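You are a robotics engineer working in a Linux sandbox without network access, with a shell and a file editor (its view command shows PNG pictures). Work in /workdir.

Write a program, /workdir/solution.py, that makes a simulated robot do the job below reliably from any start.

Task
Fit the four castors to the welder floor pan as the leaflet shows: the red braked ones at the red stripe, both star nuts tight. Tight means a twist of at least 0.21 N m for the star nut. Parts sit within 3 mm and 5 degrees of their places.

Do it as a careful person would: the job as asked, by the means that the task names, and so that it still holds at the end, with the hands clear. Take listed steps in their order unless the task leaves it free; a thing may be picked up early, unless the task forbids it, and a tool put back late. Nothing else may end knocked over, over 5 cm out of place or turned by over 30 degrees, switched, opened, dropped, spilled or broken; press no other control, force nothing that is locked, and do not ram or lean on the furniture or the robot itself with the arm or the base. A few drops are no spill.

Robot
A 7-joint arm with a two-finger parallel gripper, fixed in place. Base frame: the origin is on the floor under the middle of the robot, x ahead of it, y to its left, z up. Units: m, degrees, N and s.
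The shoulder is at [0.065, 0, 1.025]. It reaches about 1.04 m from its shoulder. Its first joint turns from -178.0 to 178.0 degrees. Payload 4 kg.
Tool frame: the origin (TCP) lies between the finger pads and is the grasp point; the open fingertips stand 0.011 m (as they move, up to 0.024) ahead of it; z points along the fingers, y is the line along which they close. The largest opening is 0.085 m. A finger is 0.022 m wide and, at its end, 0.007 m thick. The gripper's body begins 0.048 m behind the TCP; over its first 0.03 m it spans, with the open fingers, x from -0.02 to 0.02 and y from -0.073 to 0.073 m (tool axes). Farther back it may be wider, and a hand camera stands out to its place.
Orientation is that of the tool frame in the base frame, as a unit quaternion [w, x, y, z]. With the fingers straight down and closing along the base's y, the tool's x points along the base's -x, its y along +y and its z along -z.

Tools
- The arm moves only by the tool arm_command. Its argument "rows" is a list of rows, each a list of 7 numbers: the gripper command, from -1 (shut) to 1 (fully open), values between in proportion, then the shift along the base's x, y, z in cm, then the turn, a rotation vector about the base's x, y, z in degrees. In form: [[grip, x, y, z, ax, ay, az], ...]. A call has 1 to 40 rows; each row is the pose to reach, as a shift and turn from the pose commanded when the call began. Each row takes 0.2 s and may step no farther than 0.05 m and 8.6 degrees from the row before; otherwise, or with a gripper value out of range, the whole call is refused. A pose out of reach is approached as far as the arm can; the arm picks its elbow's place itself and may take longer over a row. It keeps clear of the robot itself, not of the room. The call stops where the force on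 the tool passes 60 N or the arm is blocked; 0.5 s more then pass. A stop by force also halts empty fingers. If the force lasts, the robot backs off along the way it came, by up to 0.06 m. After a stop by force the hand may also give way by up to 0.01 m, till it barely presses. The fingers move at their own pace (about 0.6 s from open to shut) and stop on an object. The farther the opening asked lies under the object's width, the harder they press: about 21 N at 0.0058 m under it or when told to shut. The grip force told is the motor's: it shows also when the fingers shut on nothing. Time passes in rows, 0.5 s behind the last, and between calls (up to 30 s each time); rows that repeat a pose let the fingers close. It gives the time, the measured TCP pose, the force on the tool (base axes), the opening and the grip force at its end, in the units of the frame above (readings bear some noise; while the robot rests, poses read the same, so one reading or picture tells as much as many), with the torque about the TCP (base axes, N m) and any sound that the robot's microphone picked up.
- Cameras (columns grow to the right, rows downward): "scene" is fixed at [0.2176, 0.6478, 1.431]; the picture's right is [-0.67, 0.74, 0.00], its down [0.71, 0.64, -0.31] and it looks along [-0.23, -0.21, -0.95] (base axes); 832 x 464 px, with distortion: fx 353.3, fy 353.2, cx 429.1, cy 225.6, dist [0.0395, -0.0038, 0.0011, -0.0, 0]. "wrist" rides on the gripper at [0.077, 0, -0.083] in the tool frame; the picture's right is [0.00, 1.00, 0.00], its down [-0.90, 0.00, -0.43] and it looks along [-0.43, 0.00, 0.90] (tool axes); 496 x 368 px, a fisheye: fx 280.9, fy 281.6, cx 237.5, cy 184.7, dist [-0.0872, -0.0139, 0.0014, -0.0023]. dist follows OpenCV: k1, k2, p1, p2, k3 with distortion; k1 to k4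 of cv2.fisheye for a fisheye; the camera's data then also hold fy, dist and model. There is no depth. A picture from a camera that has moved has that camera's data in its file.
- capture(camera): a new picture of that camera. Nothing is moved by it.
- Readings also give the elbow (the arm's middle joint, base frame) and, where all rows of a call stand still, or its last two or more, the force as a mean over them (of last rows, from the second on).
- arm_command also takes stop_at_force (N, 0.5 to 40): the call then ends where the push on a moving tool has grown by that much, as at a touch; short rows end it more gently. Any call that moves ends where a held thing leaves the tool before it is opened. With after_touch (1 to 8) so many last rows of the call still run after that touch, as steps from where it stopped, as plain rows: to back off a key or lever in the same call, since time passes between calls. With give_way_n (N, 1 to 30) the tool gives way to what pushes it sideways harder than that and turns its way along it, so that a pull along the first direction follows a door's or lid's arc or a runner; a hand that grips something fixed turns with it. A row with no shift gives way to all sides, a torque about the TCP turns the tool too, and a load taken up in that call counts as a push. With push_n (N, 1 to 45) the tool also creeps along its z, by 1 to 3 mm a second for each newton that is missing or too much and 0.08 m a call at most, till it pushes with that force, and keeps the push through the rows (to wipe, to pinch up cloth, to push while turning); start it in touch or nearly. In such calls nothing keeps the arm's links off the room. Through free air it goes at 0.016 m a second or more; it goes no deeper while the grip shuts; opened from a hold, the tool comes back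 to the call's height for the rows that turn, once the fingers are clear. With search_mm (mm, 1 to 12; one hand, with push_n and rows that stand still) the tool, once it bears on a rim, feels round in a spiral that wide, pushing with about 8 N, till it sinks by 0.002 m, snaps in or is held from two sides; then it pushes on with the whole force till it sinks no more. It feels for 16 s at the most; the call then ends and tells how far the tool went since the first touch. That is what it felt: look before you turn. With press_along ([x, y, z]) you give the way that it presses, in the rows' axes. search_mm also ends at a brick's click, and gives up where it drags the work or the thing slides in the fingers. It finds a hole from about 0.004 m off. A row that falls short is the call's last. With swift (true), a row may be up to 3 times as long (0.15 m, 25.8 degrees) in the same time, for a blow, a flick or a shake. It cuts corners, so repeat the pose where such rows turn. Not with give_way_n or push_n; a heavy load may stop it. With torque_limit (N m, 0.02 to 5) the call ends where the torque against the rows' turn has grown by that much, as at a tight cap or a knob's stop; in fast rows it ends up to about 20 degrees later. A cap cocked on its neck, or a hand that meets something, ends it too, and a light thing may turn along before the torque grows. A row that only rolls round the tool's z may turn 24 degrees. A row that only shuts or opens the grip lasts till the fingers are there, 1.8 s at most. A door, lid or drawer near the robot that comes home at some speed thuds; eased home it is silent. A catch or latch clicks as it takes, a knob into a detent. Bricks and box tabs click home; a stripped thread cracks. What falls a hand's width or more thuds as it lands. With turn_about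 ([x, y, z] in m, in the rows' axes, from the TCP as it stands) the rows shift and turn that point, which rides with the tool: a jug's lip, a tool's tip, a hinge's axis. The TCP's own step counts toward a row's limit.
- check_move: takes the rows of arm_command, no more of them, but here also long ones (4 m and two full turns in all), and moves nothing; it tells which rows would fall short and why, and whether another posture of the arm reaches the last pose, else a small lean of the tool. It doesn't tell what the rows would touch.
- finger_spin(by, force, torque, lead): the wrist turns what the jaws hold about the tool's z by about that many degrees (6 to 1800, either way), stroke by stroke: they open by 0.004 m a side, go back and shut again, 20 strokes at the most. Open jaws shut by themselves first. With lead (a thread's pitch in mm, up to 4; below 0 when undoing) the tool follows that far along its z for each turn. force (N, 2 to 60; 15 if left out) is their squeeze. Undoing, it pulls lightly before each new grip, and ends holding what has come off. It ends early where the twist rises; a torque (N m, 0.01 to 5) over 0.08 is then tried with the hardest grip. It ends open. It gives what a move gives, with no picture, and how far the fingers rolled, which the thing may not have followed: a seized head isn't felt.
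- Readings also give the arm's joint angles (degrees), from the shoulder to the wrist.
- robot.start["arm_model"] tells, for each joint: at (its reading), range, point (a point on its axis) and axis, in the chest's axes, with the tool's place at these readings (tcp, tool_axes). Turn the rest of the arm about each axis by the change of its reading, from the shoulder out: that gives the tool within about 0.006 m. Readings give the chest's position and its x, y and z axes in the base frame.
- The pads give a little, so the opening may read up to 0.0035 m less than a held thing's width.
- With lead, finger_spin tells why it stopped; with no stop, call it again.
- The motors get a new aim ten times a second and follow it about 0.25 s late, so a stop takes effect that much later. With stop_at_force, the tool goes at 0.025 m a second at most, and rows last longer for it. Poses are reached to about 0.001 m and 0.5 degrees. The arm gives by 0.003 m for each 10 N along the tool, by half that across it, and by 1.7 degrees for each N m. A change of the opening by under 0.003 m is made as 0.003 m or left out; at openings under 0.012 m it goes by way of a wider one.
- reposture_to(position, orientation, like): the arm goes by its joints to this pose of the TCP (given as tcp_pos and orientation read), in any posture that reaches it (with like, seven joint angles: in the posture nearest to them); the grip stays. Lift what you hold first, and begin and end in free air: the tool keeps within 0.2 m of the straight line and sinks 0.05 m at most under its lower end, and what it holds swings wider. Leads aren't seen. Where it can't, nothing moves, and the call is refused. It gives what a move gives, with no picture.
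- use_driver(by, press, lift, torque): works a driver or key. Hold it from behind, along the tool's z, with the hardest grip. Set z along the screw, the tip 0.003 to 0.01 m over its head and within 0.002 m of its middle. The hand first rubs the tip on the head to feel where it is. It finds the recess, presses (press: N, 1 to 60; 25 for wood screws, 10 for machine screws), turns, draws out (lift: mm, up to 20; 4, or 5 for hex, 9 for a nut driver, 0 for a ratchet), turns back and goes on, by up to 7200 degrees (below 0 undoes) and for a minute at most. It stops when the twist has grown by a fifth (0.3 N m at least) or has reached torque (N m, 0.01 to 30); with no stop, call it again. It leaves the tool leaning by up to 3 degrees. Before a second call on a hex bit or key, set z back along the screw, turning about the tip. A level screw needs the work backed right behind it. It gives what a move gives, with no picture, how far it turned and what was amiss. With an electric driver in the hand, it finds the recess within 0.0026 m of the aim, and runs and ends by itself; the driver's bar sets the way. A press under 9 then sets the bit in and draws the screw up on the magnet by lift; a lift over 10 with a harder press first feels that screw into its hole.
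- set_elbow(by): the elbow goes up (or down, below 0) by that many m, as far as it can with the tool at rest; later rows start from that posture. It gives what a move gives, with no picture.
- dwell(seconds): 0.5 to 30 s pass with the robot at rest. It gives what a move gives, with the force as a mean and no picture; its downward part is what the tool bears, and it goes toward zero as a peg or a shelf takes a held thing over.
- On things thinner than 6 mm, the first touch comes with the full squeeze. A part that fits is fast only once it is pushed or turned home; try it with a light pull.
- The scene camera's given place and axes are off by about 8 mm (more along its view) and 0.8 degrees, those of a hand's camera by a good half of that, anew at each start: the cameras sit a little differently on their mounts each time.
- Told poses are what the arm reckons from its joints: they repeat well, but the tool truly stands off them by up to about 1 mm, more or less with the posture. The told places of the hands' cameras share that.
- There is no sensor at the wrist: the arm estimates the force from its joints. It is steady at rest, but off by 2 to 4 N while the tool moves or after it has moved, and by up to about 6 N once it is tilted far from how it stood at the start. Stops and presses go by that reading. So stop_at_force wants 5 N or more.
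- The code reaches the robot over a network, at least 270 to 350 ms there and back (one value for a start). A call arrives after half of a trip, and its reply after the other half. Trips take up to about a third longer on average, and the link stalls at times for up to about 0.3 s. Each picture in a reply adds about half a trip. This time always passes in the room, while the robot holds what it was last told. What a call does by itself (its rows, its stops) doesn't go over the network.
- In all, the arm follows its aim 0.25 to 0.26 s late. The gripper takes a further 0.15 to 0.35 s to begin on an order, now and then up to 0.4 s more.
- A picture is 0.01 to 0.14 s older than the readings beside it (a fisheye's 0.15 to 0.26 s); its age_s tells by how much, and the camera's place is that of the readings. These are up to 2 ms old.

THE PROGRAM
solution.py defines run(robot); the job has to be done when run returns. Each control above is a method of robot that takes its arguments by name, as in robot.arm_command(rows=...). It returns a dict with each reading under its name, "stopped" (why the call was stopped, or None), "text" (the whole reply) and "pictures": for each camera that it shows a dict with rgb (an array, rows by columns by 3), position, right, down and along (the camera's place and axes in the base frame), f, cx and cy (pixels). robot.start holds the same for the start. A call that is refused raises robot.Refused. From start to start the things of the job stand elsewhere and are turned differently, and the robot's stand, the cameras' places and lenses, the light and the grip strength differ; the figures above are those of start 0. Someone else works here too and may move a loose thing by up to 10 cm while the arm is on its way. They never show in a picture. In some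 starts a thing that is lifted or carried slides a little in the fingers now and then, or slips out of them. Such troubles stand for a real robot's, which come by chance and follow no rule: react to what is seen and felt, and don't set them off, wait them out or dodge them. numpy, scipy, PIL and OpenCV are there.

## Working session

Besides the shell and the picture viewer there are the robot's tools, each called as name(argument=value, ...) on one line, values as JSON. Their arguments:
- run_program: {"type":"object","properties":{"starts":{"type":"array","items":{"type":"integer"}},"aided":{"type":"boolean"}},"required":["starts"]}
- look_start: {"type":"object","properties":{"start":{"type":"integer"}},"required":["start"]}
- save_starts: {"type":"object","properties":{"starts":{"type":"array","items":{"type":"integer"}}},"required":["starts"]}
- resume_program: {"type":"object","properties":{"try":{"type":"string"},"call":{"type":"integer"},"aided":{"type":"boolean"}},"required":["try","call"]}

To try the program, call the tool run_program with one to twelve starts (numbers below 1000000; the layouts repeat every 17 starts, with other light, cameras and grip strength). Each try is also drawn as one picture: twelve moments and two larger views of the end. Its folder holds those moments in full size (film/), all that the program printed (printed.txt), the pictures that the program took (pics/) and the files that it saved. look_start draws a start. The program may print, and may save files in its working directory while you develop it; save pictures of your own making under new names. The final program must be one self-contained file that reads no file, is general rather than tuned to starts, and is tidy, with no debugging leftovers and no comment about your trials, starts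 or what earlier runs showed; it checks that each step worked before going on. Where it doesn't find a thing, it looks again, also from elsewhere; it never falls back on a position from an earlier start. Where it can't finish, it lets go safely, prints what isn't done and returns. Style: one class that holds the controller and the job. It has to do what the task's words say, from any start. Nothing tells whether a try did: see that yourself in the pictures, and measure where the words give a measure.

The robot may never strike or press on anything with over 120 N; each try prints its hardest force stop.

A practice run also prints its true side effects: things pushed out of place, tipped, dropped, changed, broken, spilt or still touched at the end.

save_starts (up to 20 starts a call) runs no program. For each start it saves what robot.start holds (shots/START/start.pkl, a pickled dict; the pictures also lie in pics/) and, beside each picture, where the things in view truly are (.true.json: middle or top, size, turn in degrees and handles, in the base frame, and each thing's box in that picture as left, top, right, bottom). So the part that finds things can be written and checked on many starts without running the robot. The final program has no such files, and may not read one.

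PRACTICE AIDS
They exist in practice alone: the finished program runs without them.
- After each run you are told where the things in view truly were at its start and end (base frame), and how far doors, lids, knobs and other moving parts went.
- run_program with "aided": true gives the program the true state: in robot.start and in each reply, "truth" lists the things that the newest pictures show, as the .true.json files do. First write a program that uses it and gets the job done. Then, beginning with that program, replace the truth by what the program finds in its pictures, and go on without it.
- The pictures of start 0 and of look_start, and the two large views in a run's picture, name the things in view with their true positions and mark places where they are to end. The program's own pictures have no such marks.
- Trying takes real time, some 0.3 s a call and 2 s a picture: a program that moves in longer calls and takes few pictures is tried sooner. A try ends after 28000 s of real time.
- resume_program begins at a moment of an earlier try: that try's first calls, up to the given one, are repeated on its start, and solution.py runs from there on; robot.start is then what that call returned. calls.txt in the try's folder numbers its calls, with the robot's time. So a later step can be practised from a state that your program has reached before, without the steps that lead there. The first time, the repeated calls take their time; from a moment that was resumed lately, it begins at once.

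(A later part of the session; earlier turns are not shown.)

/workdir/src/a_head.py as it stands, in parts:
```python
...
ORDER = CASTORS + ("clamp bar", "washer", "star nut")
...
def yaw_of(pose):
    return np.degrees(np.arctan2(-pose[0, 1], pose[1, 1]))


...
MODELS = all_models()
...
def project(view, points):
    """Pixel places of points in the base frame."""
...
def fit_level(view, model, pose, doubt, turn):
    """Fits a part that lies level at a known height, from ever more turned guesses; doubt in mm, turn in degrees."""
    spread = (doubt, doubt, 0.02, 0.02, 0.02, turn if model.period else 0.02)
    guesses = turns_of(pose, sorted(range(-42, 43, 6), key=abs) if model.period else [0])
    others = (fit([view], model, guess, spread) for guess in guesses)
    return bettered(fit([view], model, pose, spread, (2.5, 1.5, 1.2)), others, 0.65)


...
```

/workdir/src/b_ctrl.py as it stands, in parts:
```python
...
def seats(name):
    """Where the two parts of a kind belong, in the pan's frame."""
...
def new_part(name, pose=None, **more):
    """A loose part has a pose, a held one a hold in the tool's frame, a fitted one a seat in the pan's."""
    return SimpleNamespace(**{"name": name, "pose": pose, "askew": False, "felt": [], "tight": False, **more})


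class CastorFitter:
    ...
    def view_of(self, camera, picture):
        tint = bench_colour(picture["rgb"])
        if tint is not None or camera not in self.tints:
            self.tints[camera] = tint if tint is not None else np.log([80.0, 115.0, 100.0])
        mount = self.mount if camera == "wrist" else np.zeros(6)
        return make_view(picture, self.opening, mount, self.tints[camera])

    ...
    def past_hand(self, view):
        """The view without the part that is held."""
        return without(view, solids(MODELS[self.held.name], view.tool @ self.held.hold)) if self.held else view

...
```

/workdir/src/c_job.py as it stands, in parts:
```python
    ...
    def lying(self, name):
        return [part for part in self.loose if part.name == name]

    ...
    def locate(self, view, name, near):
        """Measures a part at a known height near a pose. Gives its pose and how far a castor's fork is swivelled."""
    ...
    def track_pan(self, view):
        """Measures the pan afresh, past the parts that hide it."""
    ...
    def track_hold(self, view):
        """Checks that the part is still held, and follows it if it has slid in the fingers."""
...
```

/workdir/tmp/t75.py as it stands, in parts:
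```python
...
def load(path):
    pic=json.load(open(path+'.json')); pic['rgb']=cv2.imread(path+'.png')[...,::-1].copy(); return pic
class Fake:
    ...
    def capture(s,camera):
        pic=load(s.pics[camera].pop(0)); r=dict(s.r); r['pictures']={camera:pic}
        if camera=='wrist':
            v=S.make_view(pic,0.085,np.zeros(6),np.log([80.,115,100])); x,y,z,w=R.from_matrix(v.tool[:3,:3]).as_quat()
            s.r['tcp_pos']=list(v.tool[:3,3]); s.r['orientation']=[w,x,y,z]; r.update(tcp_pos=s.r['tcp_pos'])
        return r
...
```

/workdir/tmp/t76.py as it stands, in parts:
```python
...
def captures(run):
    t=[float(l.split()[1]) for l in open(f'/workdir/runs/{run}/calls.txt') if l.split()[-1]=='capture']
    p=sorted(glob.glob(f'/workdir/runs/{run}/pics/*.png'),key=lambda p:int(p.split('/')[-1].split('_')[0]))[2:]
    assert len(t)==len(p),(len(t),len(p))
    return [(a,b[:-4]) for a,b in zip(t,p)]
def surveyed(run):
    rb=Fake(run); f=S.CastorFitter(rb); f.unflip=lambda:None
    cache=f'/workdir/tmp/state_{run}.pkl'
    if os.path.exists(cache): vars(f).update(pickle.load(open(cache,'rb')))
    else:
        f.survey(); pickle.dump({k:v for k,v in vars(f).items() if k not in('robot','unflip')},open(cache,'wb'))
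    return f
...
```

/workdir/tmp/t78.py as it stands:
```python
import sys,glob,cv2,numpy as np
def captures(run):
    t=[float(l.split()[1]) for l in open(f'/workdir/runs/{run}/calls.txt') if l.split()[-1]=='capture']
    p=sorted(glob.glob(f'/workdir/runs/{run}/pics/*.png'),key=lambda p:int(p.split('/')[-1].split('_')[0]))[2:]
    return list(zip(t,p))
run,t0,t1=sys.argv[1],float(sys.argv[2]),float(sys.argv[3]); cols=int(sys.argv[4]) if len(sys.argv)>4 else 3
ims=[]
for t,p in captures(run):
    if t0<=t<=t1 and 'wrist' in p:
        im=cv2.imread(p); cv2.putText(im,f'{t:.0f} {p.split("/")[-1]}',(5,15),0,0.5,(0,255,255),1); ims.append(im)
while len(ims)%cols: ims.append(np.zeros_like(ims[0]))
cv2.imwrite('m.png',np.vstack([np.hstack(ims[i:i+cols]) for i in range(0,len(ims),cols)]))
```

View /workdir/tmp/m.png

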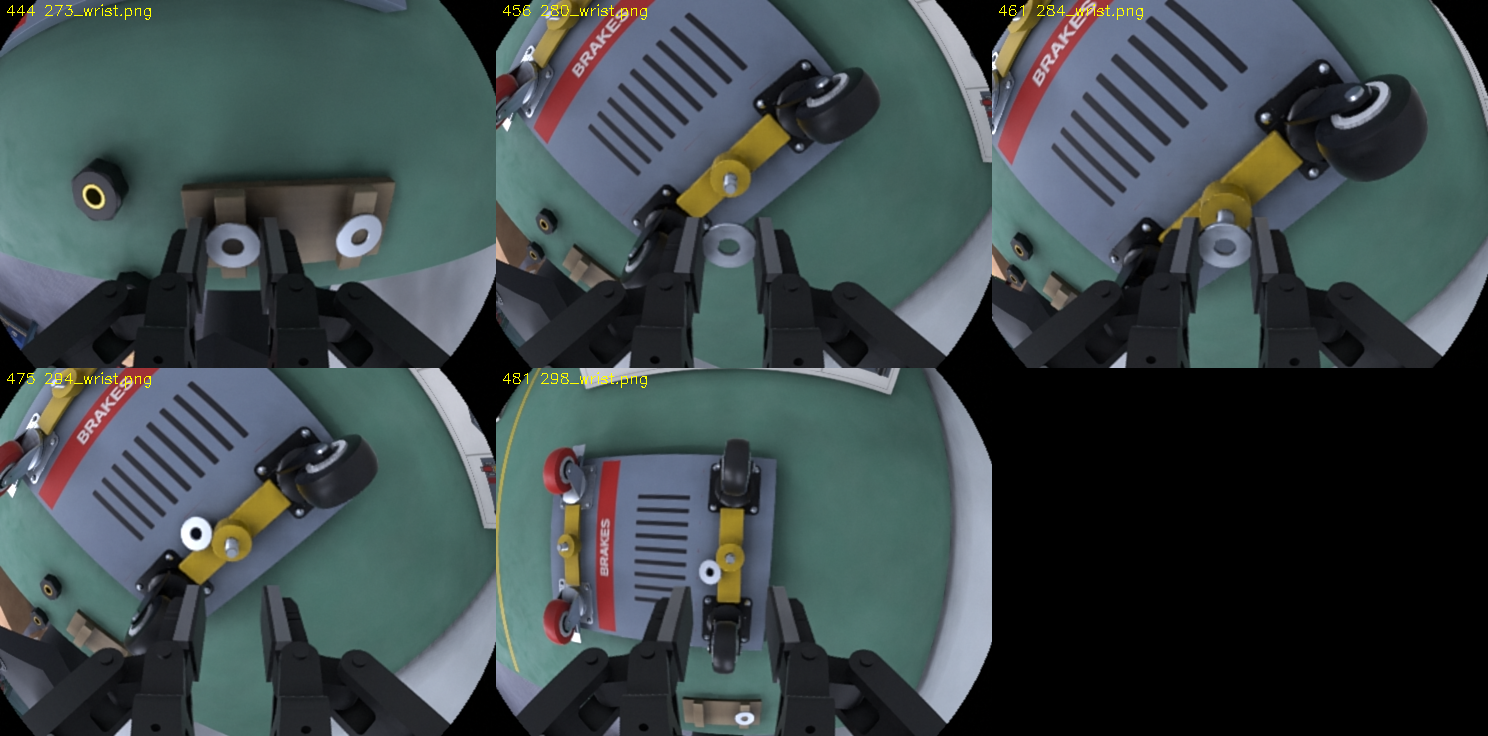

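```bash
cd /workdir/tmp; export OMP_NUM_THREADS=1 OPENBLAS_NUM_THREADS=1; cat > t79.py <<'E'
import cv2,numpy as np,json
R='/workdir/runs/039_start231/pics/'
ims=[cv2.resize(cv2.imread(R+n+'_wrist.png')[180:290,180:290],None,fx=4,fy=4,interpolation=cv2.INTER_CUBIC) for n in('273','280','284')]
ims.append(cv2.resize(cv2.imread(R+'294_wrist.png')[115:225,150:260],None,fx=4,fy=4,interpolation=cv2.INTER_CUBIC))
cv2.imwrite('m.png',np.hstack(ims))
E
python t79.py; cat t75.py | head -40; sed -n '/^def grips/,/^def righting_grips/p' ../src/*.py; sed -n '/^def righting_grips/,/^class /p' ../src/*.py
```

```text
# smoke test of the final file on stored pictures, with a robot that goes exactly where it is told
import sys,json,pickle,glob,traceback; sys.path.insert(0,'/workdir')
import numpy as np, cv2, solution as S
from scipy.spatial.transform import Rotation as R
def load(path):
    pic=json.load(open(path+'.json')); pic['rgb']=cv2.imread(path+'.png')[...,::-1].copy(); return pic
class Fake:
    class Refused(Exception): pass
    def __init__(s,run):
        s.start=pickle.load(open('/workdir/shots/100/start.pkl','rb')); s.r={k:v for k,v in s.start.items() if k!='pictures'}; s.r['stopped']=None
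        s.pics={c:[p[:-4] for p in sorted(glob.glob(f'/workdir/runs/{run}/pics/*_{c}.png'))][1:] for c in ('scene','wrist')}; s.n=0
    def capture(s,camera):
        pic=load(s.pics[camera].pop(0)); r=dict(s.r); r['pictures']={camera:pic}
        if camera=='wrist':
            v=S.make_view(pic,0.085,np.zeros(6),np.log([80.,115,100])); x,y,z,w=R.from_matrix(v.tool[:3,:3]).as_quat()
            s.r['tcp_pos']=list(v.tool[:3,3]); s.r['orientation']=[w,x,y,z]; r.update(tcp_pos=s.r['tcp_pos'])
        return r
    def arm_command(s,rows,**o):
        row=np.array(rows[-1]); w,x,y,z=s.r['orientation']; q=(R.from_rotvec(row[4:],degrees=True)*R.from_quat([x,y,z,w])).as_quat()
        s.r=dict(s.r,tcp_pos=list(np.array(s.r['tcp_pos'])+row[1:4]/100),orientation=[q[3],*q[:3]],opening=(row[0]+1)/2*0.085 if row[0]>-1 else s.grip); s.n+=1
        return s.r
    def set_elbow(s,by): return s.r
    def reposture_to(s,**k): return s.r
if __name__=='__main__':
    rb=Fake('034_start72'); rb.grip=0.030; f=S.CastorFitter(rb); f.unflip=lambda:None
    f.survey(); print([(p.name,p.pose[:2,3].round(3)) for p in f.loose])
    f.fit_one('braked castor'); print(f.left_to_do())
    for name in S.ORDER[1:]:
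        print(name,[round(f.plan_fitting(p).cost,1) for p in f.lying(name)])
    p=f.lying('plain castor')[0]; p.askew=True; print(f.plan_righting(p)[0].width)
    nut=S.new_part('star nut',seat=S.seats('star nut')[0]); nut.pose=f.pan@nut.seat; print(f.plan_strokes(nut)[1])
    for fn in (lambda:f.recover(), lambda:f.hunt('star nut',[f.look()]), lambda:f.withdraw()):
        try: fn(); print('ok')
        except RuntimeError as e: print('runtime',e)
def grips(name, underneath):
    """Ways to hold a part that has this much room under it, the least leaning first.

    The hand leans only about the line of closing, so that the pads stay flat on the part.
    A castor is held by its fork; held by its tread it swings, which will do for fetching it."""
    flat = name == "washer" and underneath < WASHER
    for lean in sorted(range(-20, 21, 5) if flat else range(-MOST_LEAN, MOST_LEAN + 1, 5), key=abs):
        for heading in range(0, 360, 90 if name in CASTORS else 15):
            square = heading % 180 == 0
            if name in CASTORS:
                width, steady, cost = (FORK, True, 0) if square else (TREAD, False, 2)
                tool = tool_frame((0.008, 0, 0.0375) if square else (0.014, 0, 0.0445), heading, lean)
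                tool = tool @ frame((0, 0, -0.0045))
            else:
                width, steady, cost = WIDTHS[name], True, 0.7 * (name == "clamp bar" and not square)
                lowest = {"clamp bar": 0.002 if square else 0.0055, "star nut": 0.002,
                          "washer": max(-0.006, 0.0004 - underneath)}[name]
                aside = 0.008 * np.sign(lean) if flat else 0.005 * np.clip(lean / 20, -1, 1)
                tool = tool_frame((0, 0, lowest + (0.011 - abs(aside)) * np.sin(np.radians(abs(lean)))), heading, lean)
                tool = tool @ frame((aside, 0, -fingertip(width)))
            yield SimpleNamespace(tool=tool, width=width, steady=steady, cost=cost + (lean / 25) ** 2 + abs(lean) / 25)


def righting_grips(name, pose, floor):
def righting_grips(name, pose, floor):
    """Ways to take a part that lies askew, each with the way it then hangs and the lean and twists to set it down at.

    A castor swings upright under its wheel. What lies on its side is tipped most of the way back; where there is
    no room for that, it is first only moved and laid across the arm, a castor also by the edges of its plate."""
    model, tilt = MODELS[name], tilt_of(pose)
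    heart, yaw = heart_of(model, pose), yaw_of(pose)
    hanging = frame(heart, yaw) @ frame(np.negative(model.heart))

    def ways(headings, width, past, price, change=0, cost=0, aim=heart, twists=range(-90, 91, 45)):
        for heading, lean in itertools.product(headings, range(-MOST_LEAN, MOST_LEAN + 1, 5)):
            tool = tool_frame(aim, heading, lean) @ frame((0, 0, past - fingertip(width)))
            tool = shifted(tool, max(0, floor + 0.0025 - lowest_tip(tool, width)) * UP)
            if abs(lean + change) <= MOST_LEAN:
                yield SimpleNamespace(tool=tool, width=width, hold=np.linalg.inv(tool) @ hanging, end=lean + change,
                                      twists=twists, cost=cost + price * (lean ** 2 + (lean + change) ** 2) / 2000)
    if name in CASTORS and abs(pose[2, 1]) < 0.6:
        yield from ways((yaw, yaw + 180), WHEEL, -0.015, 2 + tilt / 20)
        yield from ways((yaw + 90, yaw + 270) if tilt < 30 else (), TREAD, 0.008, 4)
    elif tilt < 40:
        yield from ways((yaw, yaw + 180) if model.period else (), WIDTHS[name], 0.003, 1)
        yield from ways(range(0, 360, 15), WIDTHS[name], 0.003, 1, cost=3)
    else:
        hanging, top = pose, np.degrees(np.arctan2(pose[1, 2], pose[0, 2]))
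        width, past, change = (TREAD, 0.008, min(tilt - 15, 80)) if name in CASTORS else (WIDTHS[name], 0.004, 60)
        yield from ways([top], width, past, 1, -change)
        yield from ways([top + 180], width, past, 1, change)
        yield from ways((top, top + 180), width, 0.6 * past, 4, cost=8, twists=(-90, 90))
        if name in CASTORS:
            plate = place(pose, -0.005 * UP)
            yield from ways((top, top + 180), PLATE_SIDE, 0.002, 6, cost=10, aim=plate, twists=(-90, 90))
        else:
            yield from ways((top + 90, top + 270), model.height, past, 4, cost=10, twists=(0,))


def lowest_tip(tool, opening):
    return place(tool, np.array([(x, 0, fingertip(opening)) for x in (-0.011, 0.011)]))[:, 2].min()


def seats(name):
    """Where the two parts of a kind belong, in the pan's frame."""
    if name in CASTORS:
        x = -STUD_X if name == "braked castor" else STUD_X
        return [frame((x, side * SEAT_Y, PAN_TOP), side * 90) for side in (-1, 1)]
    z = PAN_TOP + PLATE + {"clamp bar": 0, "washer": BOSS, "star nut": BOSS + WASHER}[name]
    return [frame((side * STUD_X, 0, z), 90 + BAR_DRAG) for side in (-1, 1)]


def alike(name, pose):
    """Poses in which the part looks the same."""
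    return turns_of(pose, np.arange(0, 360, MODELS[name].period or 15))


def turning_grip(lean):
    """The hold on a star nut that sits on its washer, with the nut in the middle of the pads."""
    slope = np.sin(np.radians(lean))
    tips = tool_frame((0, 0, 0.002 + 0.003 * slope), 0, lean)
    return tips @ frame((0.004 * slope, 0, -fingertip(WIDTHS["star nut"])))


def bears(felt):
    """Whether the torques felt in the strokes show, beyond their noise, a nut that stands more than is asked."""
    latest = np.array(felt[RUN_DOWN:])[::-1]
    beyond = np.maximum(latest - TIGHT, 0)
    return bool(np.any((np.cumsum(latest - 0.05) > 0.4) & (np.cumsum(beyond > 0) >= 2) & (np.cumsum(beyond) > 0.08)))


def new_part(name, pose=None, **more):
    """A loose part has a pose, a held one a hold in the tool's frame, a fitted one a seat in the pan's."""
    return SimpleNamespace(**{"name": name, "pose": pose, "askew": False, "felt": [], "tight": False, **more})


class CastorFitter:
```

View /workdir/tmp/m.png

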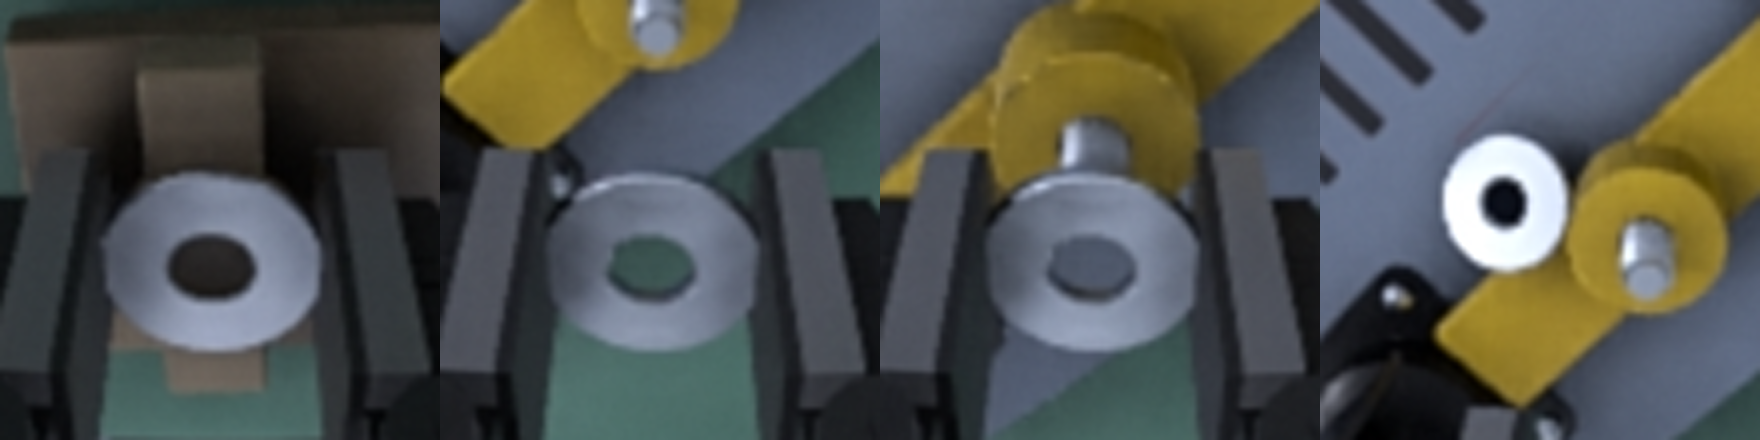

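```bash
cd /workdir; sed -n '/^class CastorFitter/,$p' src/b_ctrl.py; cat build.sh; cat tmp/ed.py
```

```text
class CastorFitter:
    """The controller and the job. A step that does not work raises RuntimeError and is tried again."""

    def __init__(self, robot):
        self.robot = robot
        self.mount = np.zeros(6)                # error of the wrist camera's mount
        self.skew = np.zeros(3)                 # from the tool's told place to that which the camera's implies
        self.bench = BENCH_GUESS
        self.tints = {}
        self.pan = None
        self.calibrated = self.astray = False
        self.setbacks = 0
        self.loose, self.fitted, self.misses = [], [], []
        self.held = None
        self.last_held = None                   # where the hand last had a part
        self.outline = None                     # of the bench
        self.foreign = relief([]) > 0           # map of what else lay on it at first
        self.clutter = ~self.foreign            # the same as it is now, with all that is unseen
        self.strange = None                     # the heights of that
        self.note(robot.start)
        self.width = self.opening

    # ------------------------------------------------------------ moving

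    def note(self, reply):
        self.reply = reply
        w, x, y, z = reply["orientation"]
        self.tool = frame(reply["tcp_pos"] + self.skew)
        self.tool[:3, :3] = Rotation.from_quat([x, y, z, w]).as_matrix()
        self.opening = reply["opening"]
        if self.held or self.last_held is None:
            self.last_held = self.tool[:3, 3]

    def send(self, poses, widths=None, **options):
        rows = []
        for pose, width in zip(poses, widths or itertools.repeat(self.width)):
            grip = np.clip(2 * width / FULL_OPENING - 1, -1, 1)
            turn = Rotation.from_matrix(pose[:3, :3] @ self.tool[:3, :3].T).as_rotvec(degrees=True)
            rows.append(np.r_[grip, 100 * (pose[:3, 3] - self.tool[:3, 3]), turn].tolist())
        self.note(self.robot.arm_command(rows=rows, **options))

    def turn_to(self, target):
        """The turn about the vertical that takes the hand to the target within the wrist's range."""
        joint = self.reply["joint angles"][6]
        now = joint + wrap(twist_of(self.tool) - joint)
        change = twist_of(target) - now
        if abs(wrap(change)) < 30:
            change = wrap(change)
        return change + wrap(azimuth(wrist_of(target)) - azimuth(wrist_of(self.tool)))

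    def line(self, target, turn, pace):
        start, lean = self.tool[:3, 3], lean_of(self.tool)
        shift, tip = target[:3, 3] - start, lean_of(target) - lean
        count = int(np.ceil(max(np.linalg.norm(shift) / pace, np.hypot(turn, tip) / TURN_STEP, 1)))
        return [tool_frame(start + shift * k, yaw_of(self.tool) + turn * k, lean + tip * k)
                for k in np.arange(1, count + 1) / count]

    def move(self, target, pace=0.04, rest=0, skim=False, **options):
        """A straight move; pace is the step per row, rest the number of still rows at its end."""
        while True:
            turn = self.turn_to(target)
            poses = self.line(target, turn, pace)
            poses = self.skimming(poses) if skim else poses + [target] * rest
            count = 6 if np.hypot(turn, lean_of(target) - lean_of(self.tool)) > 7 * TURN_STEP else 40
            self.send(poses[:count], **options)
            aim = poses[:count][-1]
            if self.reply["stopped"] or np.linalg.norm(aim[:3, 3] - self.tool[:3, 3]) > 0.008:
                return False
            if abs(wrap(yaw_of(aim) - yaw_of(self.tool))) > 4:
                return False
            if count >= len(poses):
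                return True
            self.raise_elbow()

    def raise_elbow(self):
        """Long turns swing the elbow sideways, towards the wall; this brings it back up."""
        side = direction(azimuth(wrist_of(self.tool)) + 90)
        if abs((np.array(self.reply["elbow"]) - SHOULDER) @ side) > 0.06:
            self.note(self.robot.set_elbow(by=0.3))

    def hub(self, z):
        """A place in the middle of the reach, towards the pan."""
        towards = self.tool if self.pan is None else self.pan
        return np.r_[SHOULDER[:2], z] + 0.5 * direction(azimuth(towards[:3, 3]))

    def unflip(self):
        """A shoulder or a wrist that is flipped over runs into its stops; this brings it back."""
        angles = self.reply["joint angles"]
        if abs(wrap(angles[0] - azimuth(wrist_of(self.tool)))) > 100 or abs(angles[4]) > 110:
            self.move(drawn_in(at_height(self.tool, max(self.tool[2, 3], self.bench + 0.25))), pace=0.02)
            hub = self.hub(self.bench + 0.27)
            x, y, z, w = Rotation.from_matrix(tool_frame(hub, azimuth(hub) - 180)[:3, :3]).as_quat().tolist()
            self.note(self.robot.reposture_to(position=(hub - self.skew).tolist(), orientation=[w, x, y, z],
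                                              like=[float(azimuth(hub)), 25, 0, 80, 0, 75, 0]))

    def settle(self, target, tolerance=0.00025):
        for _ in range(3):
            if np.linalg.norm(target[:3, 3] - self.tool[:3, 3]) < tolerance:
                break
            self.move(target, rest=1)

    def jaws(self, width):
        self.width = width
        self.send([self.tool])

    # ------------------------------------------------------------ looking

    def view_of(self, camera, picture):
        tint = bench_colour(picture["rgb"])
        if tint is not None or camera not in self.tints:
            self.tints[camera] = tint if tint is not None else np.log([80.0, 115.0, 100.0])
        mount = self.mount if camera == "wrist" else np.zeros(6)
        return make_view(picture, self.opening, mount, self.tints[camera])

    def look(self):
        reply = self.robot.capture(camera="wrist")
        view = self.view_of("wrist", reply["pictures"]["wrist"])
        self.skew = view.tool[:3, 3] - reply.get("tcp_pos", self.reply["tcp_pos"])
        self.tool = view.tool
        return view

    def overview(self):
        return self.view_of("scene", self.robot.capture(camera="scene")["pictures"]["scene"])

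    def past_hand(self, view):
        """The view without the part that is held."""
        return without(view, solids(MODELS[self.held.name], view.tool @ self.held.hold)) if self.held else view

    def inland(self, tool):
        """The pose moved towards the pan until the hand is clear of what stands past the bench's ends."""
        for _ in range(20 * (self.outline is not None)):
            if at_cells(self.outline.ends, place(tool, self.hand_and_load())).any():
                tool = at_height(shifted(tool, 0.05 * (self.pan[:3, 3] - tool[:3, 3])), tool[2, 3])
        return tool

    def look_from(self, tool):
        tool = self.inland(tool)
        self.unflip()
        if not self.move(tool, rest=1) and apart(self.tool, tool) > 0.08:
            raise RuntimeError(f"the arm did not get to its lookout ({self.reply['stopped']})")
        self.raise_elbow()
        return self.past_hand(self.look())

    def spot_pan(self, views):
        """The score and the pose of the best match for the pan."""
        model, reach, best = MODELS["pan"], distances(SHOULDER), (0.0, None)
        for guess in candidates(views, model, self.bench, (reach > 0.25) & (reach < 0.95), 10):
            if rating(best) < 0.7:
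                best = max(best, recognise(best_views(views, guess[:3, 3], 2), model, guess, 0.12), key=rating)
        return best

    def calibrate(self, views):
        """Finds the wrist camera's mounting error and the pan's pose from several views of the pan."""
        model, found = MODELS["pan"], []
        for view in views:
            score, pose = recognise([view], model, self.pan, 0.035)
            pose, share, _ = fit([view], model, pose, (5, 5, 8, 1, 1, 2), spans=(4, 3, 2, 1.5))
            if score > 0.6 and share > 0.6:
                found.append(find_edges(view, model, pose, 1.5))
        if len(found) < 3:
            raise RuntimeError("the pan was not seen well enough to calibrate the camera")

        def errors(values):
            pose = frame(values[6:9], np.degrees(values[9]))
            for f in found:
                remount(f.view, values[:6])
            return np.concatenate([edge_errors(f, pose) for f in found] + [values[:6] / 0.01])
        values = np.r_[self.mount, self.pan[:3, 3], np.radians(yaw_of(self.pan))]
        for scale in (5.0, 0.5):
            values = least_squares(errors, values, loss="soft_l1", f_scale=scale, x_scale=1e-3).x
        self.mount, self.pan, self.bench = values[:6], frame(values[6:9], np.degrees(values[9])), values[8]
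        for view in views:
            remount(view, self.mount)
            view.clear = clear_pixels(view)

cd /workdir && (cat src/a_head.py src/b_ctrl.py src/c_job.py src/${1:-z_dev}.py) > solution.py && python -c "import solution"
def sub(path, pairs):
    s=open(path).read()
    for old,new in pairs:
        assert s.count(old)==1,(s.count(old),old)
        s=s.replace(old,new)
    open(path,'w').write(s)
def between(path,a,b):
    s=open(path).read(); i=s.index(a); return s[i:s.index(b,i)]
A,B,C='/workdir/src/a_head.py','/workdir/src/b_ctrl.py','/workdir/src/c_job.py'
```

```bash
cd /workdir; sed -n '231,$p' src/a_head.py | sed -n '/^def rings/,/^def /p;/^def identify/,/^def /p;/^def recognise/,/^def /p;/^def candidates/,/^def /p;/^def fit_level/,/^def /p;/^def fit(/,/^def /p;/^def hand_points/,/^def /p;/^def match/,/^def /p'; grep -n '^def ' src/a_head.py src/b_ctrl.py | cut -d: -f3 | tr '\n' ';' | cut -c1-3500
```

```text
def hand_points(opening):
    """Points that fill the hand, the camera and the wrist with some room to spare, in the tool's frame."""
    half, tip = opening / MM / 2, fingertip(opening) / MM
    finger = np.vstack([lattice((-11, 11), (half, half + 8), (tip - 38, tip)),
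                        lattice((-11, 11), (half, half + 15), (tip - 40, tip - 18)),
                        lattice((-19, 19), (half, half + 33), (-75, tip - 36))])
    upper = [((-58, 40), (-40, 40), (-115, -75)), ((62, 98), (-22, 22), (-105, -75)),
             ((-45, 80), (-45, 45), (-160, -125)), ((-65, 65), (-65, 65), (-370, -220))]
    return np.vstack([finger, finger * (1, -1, 1), lattice((-20, 20), (-45, 45), (-78, -48))]
                     + [lattice(*ranges, step=22) for ranges in upper])


def hand_solids(opening):
def match(views, model, poses, span, step, shown=0.5):
    """The best of the poses, each shifted by up to span, and how well it fits (up to 1).

    The score sinks where the views show less than the given share of the model."""
    names = [piece[0] for piece in model.pieces]
    colours = sorted(set(names) - {"any"})
    slots = np.array([-1] + [colours.index(n) if n != "any" else -1 for n in names])
    middle, slack = np.mean([heart_of(model, pose) for pose in poses], 0), int(round(span / step))
    extent = max(np.hypot(*piece[1][:, :2].T).max() for piece in model.pieces)
    cells = int((1.1 * extent + 0.8 * model.height) / step) + 4
    grid = level_grid(middle, middle[2], cells + slack, step)
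    halo = np.ones((2 * max(2, int(0.003 / step)) + 1,) * 2, np.uint8)
    layers = []
    for view in views:
        pixels = project(view, grid)
        clear = sample(view.clear, pixels)
        maps = [sample(view.maps[c], pixels) for c in colours]
        own = np.max([m for c, m in zip(colours, maps) if c in (names[0], model.key) and c != "shiny"], 0)
        signed = np.dstack([(2 * m - 1) * clear for m in maps + [1 - own]])
        layers.append((view, signed, clear, sharpness(view, middle)))
    best = (-1.0, poses[0])
    for pose in poses:
        total, seen = 0.0, 0.0
        for view, signed, clear, weight in layers:
            canvas = draw(view, model, pose, middle, cells, step)
            near = cv2.dilate(canvas, halo)
            x, y, wide, high = cv2.boundingRect(near)
            parts = [slots[canvas] == k for k in range(len(colours))] + [(near > 0) & (canvas == 0)]
            template = np.dstack(parts)[y:y + high, x:x + wide].astype(np.float32)
            shares = np.sqrt(template.sum((0, 1)) + 1)
            template /= shares * shares.sum()
            window = np.s_[y:y + high + 2 * slack, x:x + wide + 2 * slack]
            total = total + weight * cv2.matchTemplate(signed[window], template, cv2.TM_CCORR)
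            seen = seen + weight * cv2.matchTemplate(clear[window], template.sum(-1), cv2.TM_CCORR)
        scores = total / np.maximum(seen, shown * sum(layer[3] for layer in layers))
        row, column = np.unravel_index(np.argmax(scores), scores.shape)
        if scores[row, column] > best[0]:
            best = (float(scores[row, column]), shifted(pose, [(column - slack) * step, (row - slack) * step, 0]))
    return best


def heart_of(model, pose):
def recognise(views, model, pose, span):
    """Matches a model of unknown turn near a place: coarsely, then finely."""
    step = 0.005 if model is MODELS["pan"] else model.blob / 9 if model.period else 0.001
    _, pose = match(views, model, turns_of(pose, np.arange(0, model.period or 1, 10)), span, step)
    return match(views, model, turns_of(pose, np.arange(-8, 9, 2) if model.period else [0]), 3 * step, step / 2)


def identify(views, model, spot, floors):
def identify(views, model, spot, floors):
    """Matches a part that may lie anyhow near a spot: first its ways to rest, then any height and tilt."""
    laxer = {"grey": "shiny", "dark": "dusky"}
    pieces = [(laxer.get(colour, colour), *rest) for colour, *rest in model.pieces]
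    model = SimpleNamespace(**{**vars(model), "pieces": pieces, "key": laxer.get(model.key, model.key)})
    tries = []
    for floor, (pitch, roll) in itertools.product(floors, model.rests):
        pose = frame(spot, 0, pitch, roll) @ frame(np.negative(model.heart))
        pose = shifted(pose, (floor - foot_of(model, pose)) * UP)
        yaws = range(0, 360, 15) if model.period or roll else [0]
        poses = [frame(spot, yaw) @ shifted(pose, -spot) for yaw in yaws]
        tries.append(match(views, model, poses, 0.042, model.blob / 10, 0.7))
    tries.sort(key=rating, reverse=True)
    return max((refine(views, model, pose, min(floors)) for _, pose in tries[:3]), key=rating)


def refine(views, model, pose, floor):
def fit(views, model, pose, spread, spans=(4, 2.5, 1.5, 1.2)):
    """Fits a model's edges; spread is the doubt about x, y, z (mm) and the three turns (degrees).

    Gives the pose, the share of the edge samples in view that agree with it, and the strength of these."""
    spread = np.r_[np.multiply(spread[:3], MM), np.radians(spread[3:])]
    change = np.zeros(6)
    for span in spans:
        now = nudged(pose, change * spread)
        found = [find_edges(view, model, now, span) for view in views]

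        def errors(values):
            tried = nudged(pose, values * spread)
            pixels = np.concatenate([edge_errors(f, tried) for f in found]) / (0.3 * span)
            return np.r_[0.5 * np.sign(pixels) * np.sqrt(np.log1p(pixels ** 2)), values]
        change = least_squares(errors, change, max_nfev=25).x
    pose = nudged(pose, change * spread)
    strengths = np.zeros((len(found), len(model.edges)))
    for row, f in zip(strengths, found):
        np.maximum.at(row, f.numbers, f.weights * (np.abs(edge_errors(f, pose)) < 0.8 * f.weights))
    return pose, np.count_nonzero(strengths) / max(1, sum(f.shown for f in found)), np.sum(strengths ** 2)


def fit_level(view, model, pose, doubt, turn):
def fit_level(view, model, pose, doubt, turn):
    """Fits a part that lies level at a known height, from ever more turned guesses; doubt in mm, turn in degrees."""
    spread = (doubt, doubt, 0.02, 0.02, 0.02, turn if model.period else 0.02)
    guesses = turns_of(pose, sorted(range(-42, 43, 6), key=abs) if model.period else [0])
    others = (fit([view], model, guess, spread) for guess in guesses)
    return bettered(fit([view], model, pose, spread, (2.5, 1.5, 1.2)), others, 0.65)


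def bettered(first, others, enough):
def rings(views, middle, span):
    """Places round a middle and level with it where a washer seems to lie, each with its score, the best first."""
    grid = level_grid(middle, middle[2] + WASHER, round(span / MM) + 15, MM)
    tones = np.dstack([mosaic(views, colour, grid) for colour in TONES])
    grey, scores = mosaic(views, "grey", grid), 0
    for angle in range(0, 360, 15):
        offsets = [np.rint(size * direction(angle)[:2]).astype(int) for size in (2, 7, 10, 14)]
        steps = np.linalg.norm(np.diff([np.roll(tones, offset, (0, 1)) for offset in offsets], axis=0), axis=-1)
        scores += ramp(np.minimum(steps[0], steps[2]) - steps[1], -0.02, 0.06) * np.roll(grey, offsets[1], (0, 1)) / 24
    scores = cv2.GaussianBlur(scores, (0, 0), 1.5)
    peaks = (scores == ndimage.maximum_filter(scores, 21)) & (scores > 0.2) & (np.abs(grid - middle).max(-1) <= span)
    return sorted(zip(scores[peaks], map(frame, grid[peaks] - WASHER * UP)), key=rating, reverse=True)


def candidates(views, model, z, where, count, doubt=0.0):
def candidates(views, model, z, where, count, doubt=0.0):
    """Places where the model's key colour is densest, less the doubt about each."""
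    grid, size = bench_grid(z + model.key_z), model.blob / CELL
    share = mosaic(views, model.key, grid)
    dense = cv2.GaussianBlur(share, (0, 0), 0.4 * size) - 0.8 * cv2.GaussianBlur(share, (0, 0), 2.0 * size)
    peaks = (dense == ndimage.maximum_filter(dense, 7)) & (dense > 0.15) & where
    order = np.argsort((doubt - dense)[peaks])[:count]
    return [frame(point - model.key_z * UP) for point in grid[peaks][order]]
def frame(position=(0, 0, 0), yaw=0.0, pitch=0.0, roll=0.0);def tool_frame(position, heading, lean=0.0);def shifted(pose, by);def place(pose, points);def yaw_of(pose);def lean_of(tool);def tilt_of(pose);def wrap(angle, period=360.0);def direction(angle);def azimuth(position);def radius(position);def apart(one, other);def ramp(value, zero, one);def rating(entry);def fingertip(opening);def box(xs, ys, zs);def lattice(xs, ys, zs, step=8);def drum(size, zs, x=0, y=0);def axle_drum(size, ys);def rim(size, zs, x=0, y=0, inward=False, count=32);def border(xs, ys, zs, step, corner);def castor_model(body, tyre, pedal);def all_models();def hand_points(opening);def hand_solids(opening);def project(view, points);def sample(image, pixels, how=cv2.INTER_LINEAR);def remount(view, mount);def clear_pixels(view);def bench_colour(rgb);def colour_maps(rgb, bench);def level_grid(middle, z, cells, step);def sharpness(view, points);def draw(view, model, pose, middle, cells, step);def match(views, model, poses, span, step, shown=0.5);def heart_of(model, pose);def foot_of(model, pose);def turns_of(pose, angles);def best_views(views, point, count);def recognise(views, model, pose, span);def identify(views, model, spot, floors);def refine(views, model, pose, floor);def edge_points(view, model, pose);def find_edges(view, model, pose, span);def edge_errors(found, pose);def cover(view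, pieces);def solids(model, pose);def without(view, pieces);def bleached(view, pieces, level);def outside(view, pieces);def nudged(pose, change);def fit(views, model, pose, spread, spans=(4, 2.5, 1.5, 1.2));def fit_level(view, model, pose, doubt, turn);def bettered(first, others, enough);def make_view(picture, opening, mount, bench);def bench_grid(z);def distances(point);def cells_of(points);def at_cells(chart, points);def grown(chart, by);def relief(pieces);def bench_colours(views, z);def bench_plan(green, z);def mosaic(views, colour, grid);def rings(views, middle, span);def candidates(views, model, z, where, count, doubt=0.0);def wrist_of(tool);def stretch(tool);def bend_of(tool);def twist_of(tool);def drawn_in(tool, limit=0.69);def aimed(point, distance, twist, lean);def swung(tool, position, most);def at_height(pose, z);def grips(name, underneath);def righting_grips(name, pose, floor);def lowest_tip(tool, opening);def seats(name);def alike(name, pose);def turning_grip(lean);def bears(felt);def new_part(name, pose=None, **more);
```

```bash
cd /workdir; cp solution.py tmp/sol_039.py; cat > solution.py <<'E'
def run(robot):
    print(robot.start["text"])
    print([ (t.get("name"), t.get("middle")) for t in robot.start.get("truth", []) if "washer" in str(t.get("name"))])
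    r = robot.capture(camera="wrist")
    print([t for t in r.get("truth", []) if "wide washer" in str(t.get("name"))])
E
cd tmp; python t78.py 039_start227 1000 1090 4; python - <<'E'
import cv2
im=cv2.imread('m.png'); print(im.shape); cv2.imwrite('m.png',cv2.resize(im,None,fx=0.8,fy=0.8,interpolation=cv2.INTER_AREA))
E
```

```text
(736, 1984, 3)
```

resume_program(try="039_start231", call=252, aided=true)

```text
start 231: the program ran to its end; ended at 471 s after 1 calls; force stops 0; side effects: pan base is still touched; pan washer1 is still touched; picture: runs/040_start231/film.png
truly, at the start (base frame, m): welder floor pan middle [0.4, 0.513, 0.756], turned -45.0 degrees; braked castor middle [0.45, 0.306, 0.732], turned 45.0 degrees; braked castor middle [0.135, 0.685, 0.732], turned -41.0 degrees; clamp bar middle [0.211, 0.586, 0.739], turned -73.0 degrees; wide washer middle [0.297, 0.323, 0.746], turned -42.0 degrees; plain castor middle [0.282, 0.78, 0.732], turned 105.0 degrees; plain castor middle [0.59, 0.417, 0.732], turned 145.0 degrees; clamp bar middle [0.477, 0.186, 0.739], turned 30.0 degrees; wide washer middle [0.34, 0.284, 0.746], turned -42.0 degrees; star nut middle [0.221, 0.331, 0.736], turned -85.0 degrees; star nut middle [0.267, 0.381, 0.736], turned 89.0 degrees; braked castor wheel middle [0.46, 0.316, 0.771], turned to -0.0 degrees (shut 0.0, open 360.0); braked castor fork middle [0.453, 0.31, 0.752], turned to 0.0 degrees (shut 0.0, open 360.0); braked castor pedal middle [0.474, 0.33, 0.742], turned to -0.0 degrees (shut 0.0, open 24.0); washer rest middle [0.318, 0.304, 0.737], turned -42.0 degrees; plain castor wheel middle [0.578, 0.425, 0.771], turned to -0.0 degrees (shut 0.0, open 360.0)
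truly, at the end (base frame, m): welder floor pan middle [0.399, 0.513, 0.756], turned -45.0 degrees; braked castor middle [0.383, 0.623, 0.752], turned 45.0 degrees; braked castor middle [0.289, 0.53, 0.752], turned -135.0 degrees; clamp bar middle [0.336, 0.577, 0.761], turned -44.0 degrees; wide washer middle [0.459, 0.449, 0.791], turned 80.0 degrees; plain castor middle [0.509, 0.496, 0.752], turned 45.0 degrees; plain castor middle [0.416, 0.403, 0.752], turned -135.0 degrees; clamp bar middle [0.463, 0.449, 0.761], turned 136.0 degrees; wide washer middle [0.34, 0.284, 0.746], turned -42.0 degrees; star nut middle [0.221, 0.331, 0.736], turned -85.0 degrees; star nut middle [0.267, 0.381, 0.736], turned 89.0 degrees; plain castor fork middle [0.413, 0.399, 0.772], turned to -0.4 degrees (shut 0.0, open 360.0); plain castor fork middle [0.513, 0.499, 0.772], turned to -0.7 degrees (shut 0.0, open 360.0); plain castor wheel middle [0.406, 0.393, 0.791], turned to -0.3 degrees (shut 0.0, open 360.0); plain castor wheel middle [0.519, 0.505, 0.791], turned to 0.5 degrees (shut 0.0, open 360.0); braked castor fork middle [0.286, 0.526, 0.772], turned to -0.2 degrees (shut 0.0, open 360.0)
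truly, parts that move: braked castor wheel turns from 0 (shut) to 360 (open) degrees: -0 at the start, -0.4 to 0.1 on the way, 0.1 at the end; braked castor fork turns from 0 (shut) to 360 (open) degrees: 0 at the start, -0.8 to 0.1 on the way, -0.2 at the end; braked castor pedal turns from 0 (shut) to 24 (open) degrees: -0 at the start, -0 to -0 on the way, -0 at the end; plain castor wheel turns from 0 (shut) to 360 (open) degrees: -0 at the start, -0.3 to 0.2 on the way, -0.3 at the end; plain castor fork turns from 0 (shut) to 360 (open) degrees: 0 at the start, -0.5 to 0 on the way, -0.4 at the end; braked castor wheel turns from 0 (shut) to 360 (open) degrees: -0.1 at the start, -0.1 to -0.1 on the way, -0.1 at the end; braked castor wheel turns from 0 (shut) to 360 (open) degrees: -0 at the start, -0 to -0 on the way, -0 at the end; braked castor wheel turns from 0 (shut) to 360 (open) degrees: -0.1 at the start, -0.1 to -0.1 on the way, -0.1 at the end
time_s: 470.2
tcp_pos: [0.4611, 0.4501, 0.8037]
orientation: [0.001, 0.699, 0.716, -0.002]
ft_force: [-5.2, -1.8, 1.9]
ft_torque: [0.12, -0.29, 0.04]
opening: 0.0092
grip_force: 39.7
joint angles: [43.2, 53.7, -10.5, 68.2, 9.9, 59.1, 36.8]
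elbow: [0.3109, 0.2281, 1.2751]
joints allow a turn about the tool's z of: [250.0, -160.0]
chest position: [0.0, -0.0001, 1.0247]
chest axes: [[1.0, 0.0, 0.0001], [0.0, 1.0, 0.0], [-0.0001, 0.0, 1.0]]
stopped in row 6: the force on the tool changed by as much as was asked; the commanded pose now lies on the row's line, as far along as the tool got
[('wide washer', None), ('wide washer', None)]
[{'name': 'wide washer', 'centre': [0.459, 0.449, 0.791], 'size': [0.024, 0.023, 0.002], 'yaw': 80.0, 'tilt': 86, 'foot_top_z': [0.776, 0.806]}, {'name': 'wide washer', 'centre': [0.34, 0.284, 0.746], 'size': [0.024, 0.023, 0.002], 'yaw': -42.0, 'tilt': 0, 'foot_top_z': [0.745, 0.747]}]
```

View /workdir/tmp/m.png

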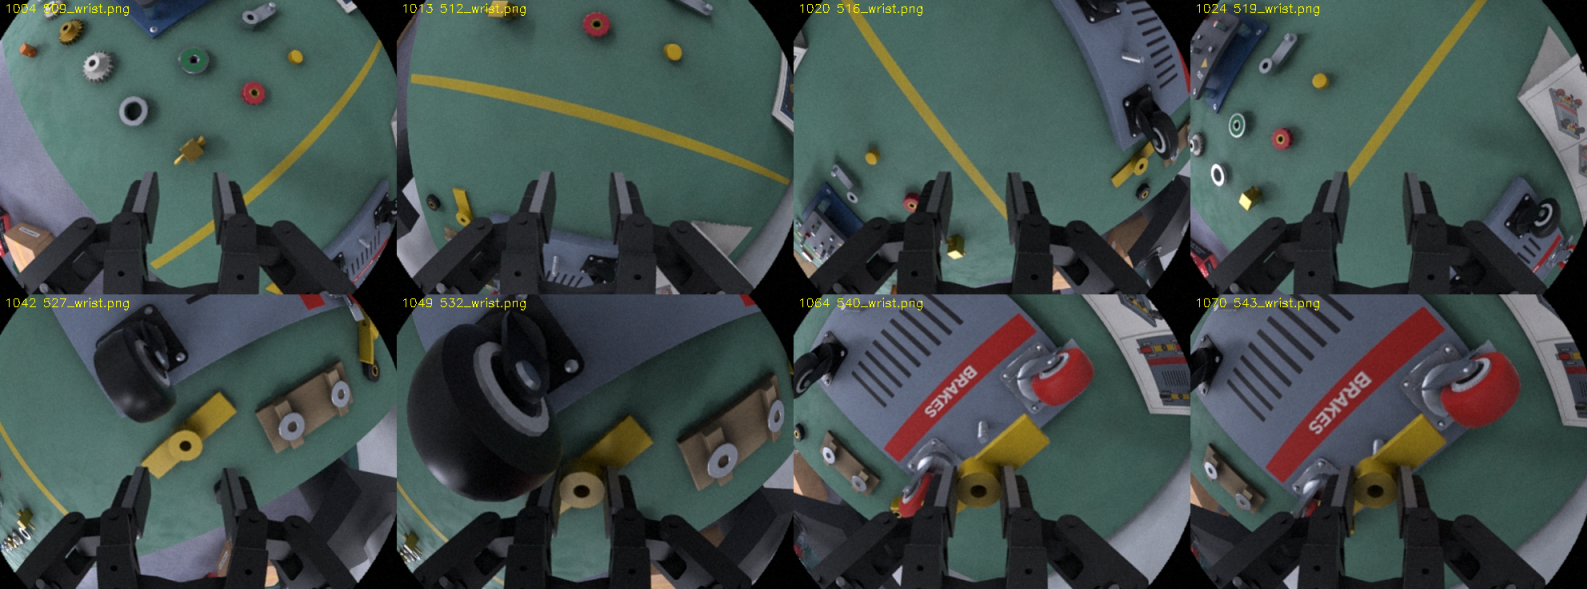

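```bash
cd /workdir; cp tmp/sol_039.py solution.py; cd tmp; export OMP_NUM_THREADS=1 OPENBLAS_NUM_THREADS=1; cat > t80.py <<'E'
from t76 import *
np.set_printoptions(precision=4,suppress=True)
run='039_start231'; f=surveyed(run); print('mount',f.mount,'bench',f.bench)
f.fitted=[S.new_part(n,seat=s) for n in S.ORDER[:3] for s in S.seats(n)]
P='/workdir/runs/'+run+'/pics/'
w=min(f.lying('washer'),key=lambda p:p.pose[0,3]); print('washer',w.pose[:3,3])
f.opening=0.04; v=f.view_of('wrist',load(P+'265_wrist')) if os.path.exists(P+'265_wrist.png') else None
cap=[(t,p) for t,p in captures(run) if 430<t<476]; print([(t,p[-9:]) for t,p in cap])
v=f.view_of('wrist',load(cap[0][1])); pose,_=f.locate(v,'washer',w.pose); print('located',pose[:3,3])
f.opening=0.0215; v=f.view_of('wrist',load(cap[1][1])); f.tool=v.tool
pose,sh,st=S.fit_level(v,S.MODELS['washer'],pose,1.5,2); print('gripped',pose[:3,3],sh,st)
w.hold=np.linalg.inv(v.tool)@pose; w.width=f.opening; f.held=w; print('hold',w.hold[:3,3])
for t,p in cap[2:4]:
    v=f.view_of('wrist',load(p)); f.tool=v.tool; f.track_hold(v); ok=f.track_pan(f.past_hand(v))
    goal=f.pan@S.seats('washer')[1]
    print(t,'hold',w.hold[:3,3],'pan',ok,f.pan[:3,3],S.yaw_of(f.pan),'seat',goal[:3,3],'washer',(v.tool@w.hold)[:3,3],'tool',v.tool[:3,3])
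    print('  told', json.load(open(p+'.json')).keys())
    im=cv2.resize(v.rgb[150:290,170:300],None,fx=5,fy=5,interpolation=cv2.INTER_CUBIC)
    a=np.linspace(0,2*np.pi,24)
    for c,r,col in ((f.pan@np.array([0.09,0,S.STUD_TOP,1]),0.004,(255,0,0)),(f.pan@np.array([0.09,0,0.0395,1]),0.013,(255,0,0)),(v.tool@w.hold@np.array([0,0,0.002,1]),0.00447,(0,255,0)),(v.tool@w.hold@np.array([0,0,0.002,1]),0.012,(0,255,0))):
        for q in S.project(v,c[:3]+r*np.c_[np.cos(a),np.sin(a),0*a]): cv2.circle(im,tuple(np.rint((q-(170,150)+0.5)*5-0.5).astype(int)),1,col,-1)
    cv2.imwrite(f'm{int(t)}.png',im[...,::-1])
cv2.imwrite('m.png',np.hstack([cv2.imread(f'm{int(t)}.png') for t,p in cap[2:4]]))
E
time python t80.py
```

```text
mount [ 0.0014  0.0016  0.0059  0.0004 -0.0059  0.0032] bench 0.7304682385087924
washer [0.2957 0.3217 0.7455]
[(434.1, '264_wrist'), (444.4, '273_wrist'), (455.6, '280_wrist'), (461.1, '284_wrist'), (474.9, '294_wrist')]
located [0.2961 0.3218 0.7455]
gripped [0.2958 0.3213 0.7455] 0.75 41.40793887620227
hold [-0.0009 -0.0001  0.0177]
455.6 hold [-0.0009  0.      0.0176] pan True [0.3984 0.5117 0.7304] -44.887046619881055 seat [0.4622 0.4482 0.7699] washer [0.4623 0.4481 0.8369] tool [0.4623 0.449  0.8544]
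  told dict_keys(['position', 'right', 'down', 'along', 'f', 'cx', 'cy', 'fy', 'dist', 'model', 'age_s'])
461.1 hold [-0.0008  0.0002  0.0175] pan True [0.3986 0.5118 0.7306] -44.912539360040626 seat [0.4623 0.4482 0.7701] washer [0.4622 0.4483 0.7916] tool [0.4619 0.4491 0.8091]
  told dict_keys(['position', 'right', 'down', 'along', 'f', 'cx', 'cy', 'fy', 'dist', 'model', 'age_s'])
real	0m23.700s
user	0m22.849s
sys	0m0.831s
```

View /workdir/tmp/m.png

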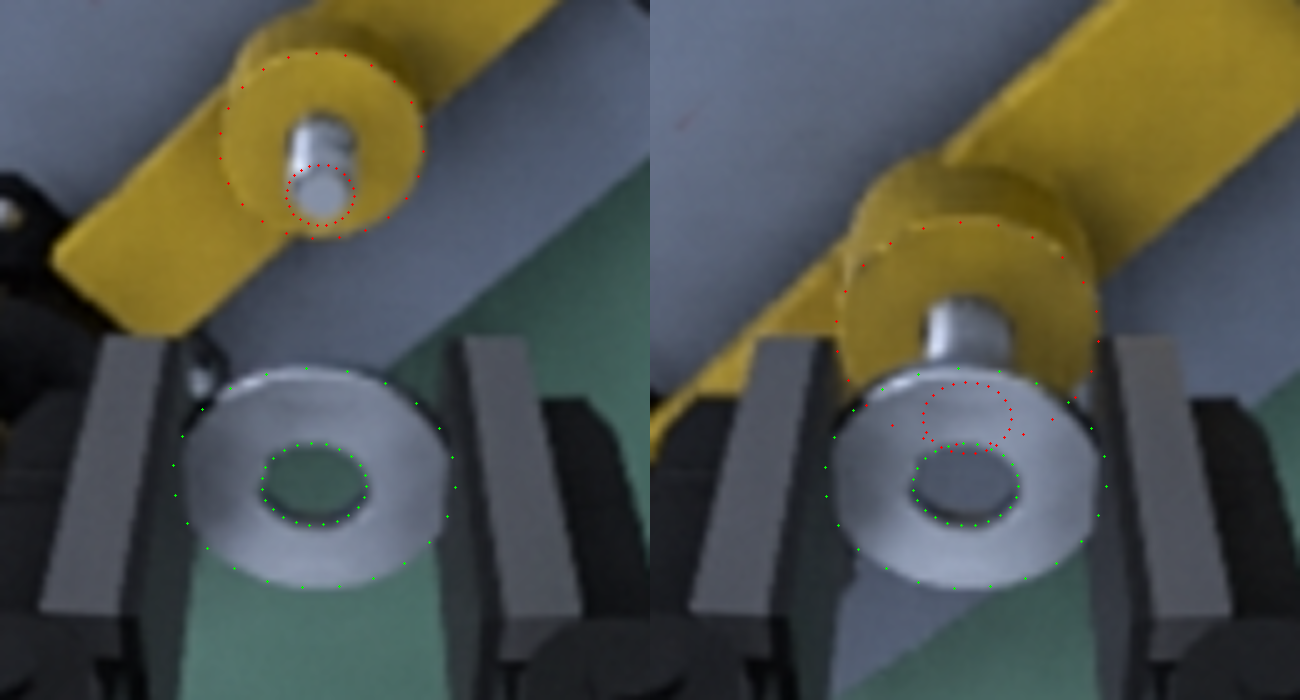

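```bash
cd /workdir; cat > solution.py <<'E'
def run(robot):
    print({k: robot.start[k] for k in ("time_s", "tcp_pos", "ft_force", "opening", "grip_force", "stopped")})
    r = robot.capture(camera="wrist")
    print([t for t in r.get("truth", []) if "wide washer" in str(t.get("name"))][:1])
E
ls runs/039_start231 runs/040_start231
```

```text
runs/039_start231:
calls.txt
film
film.png
pics
printed.txt
solution.py

runs/040_start231:
calls.txt
film
film.png
pics
printed.txt
solution.py
```

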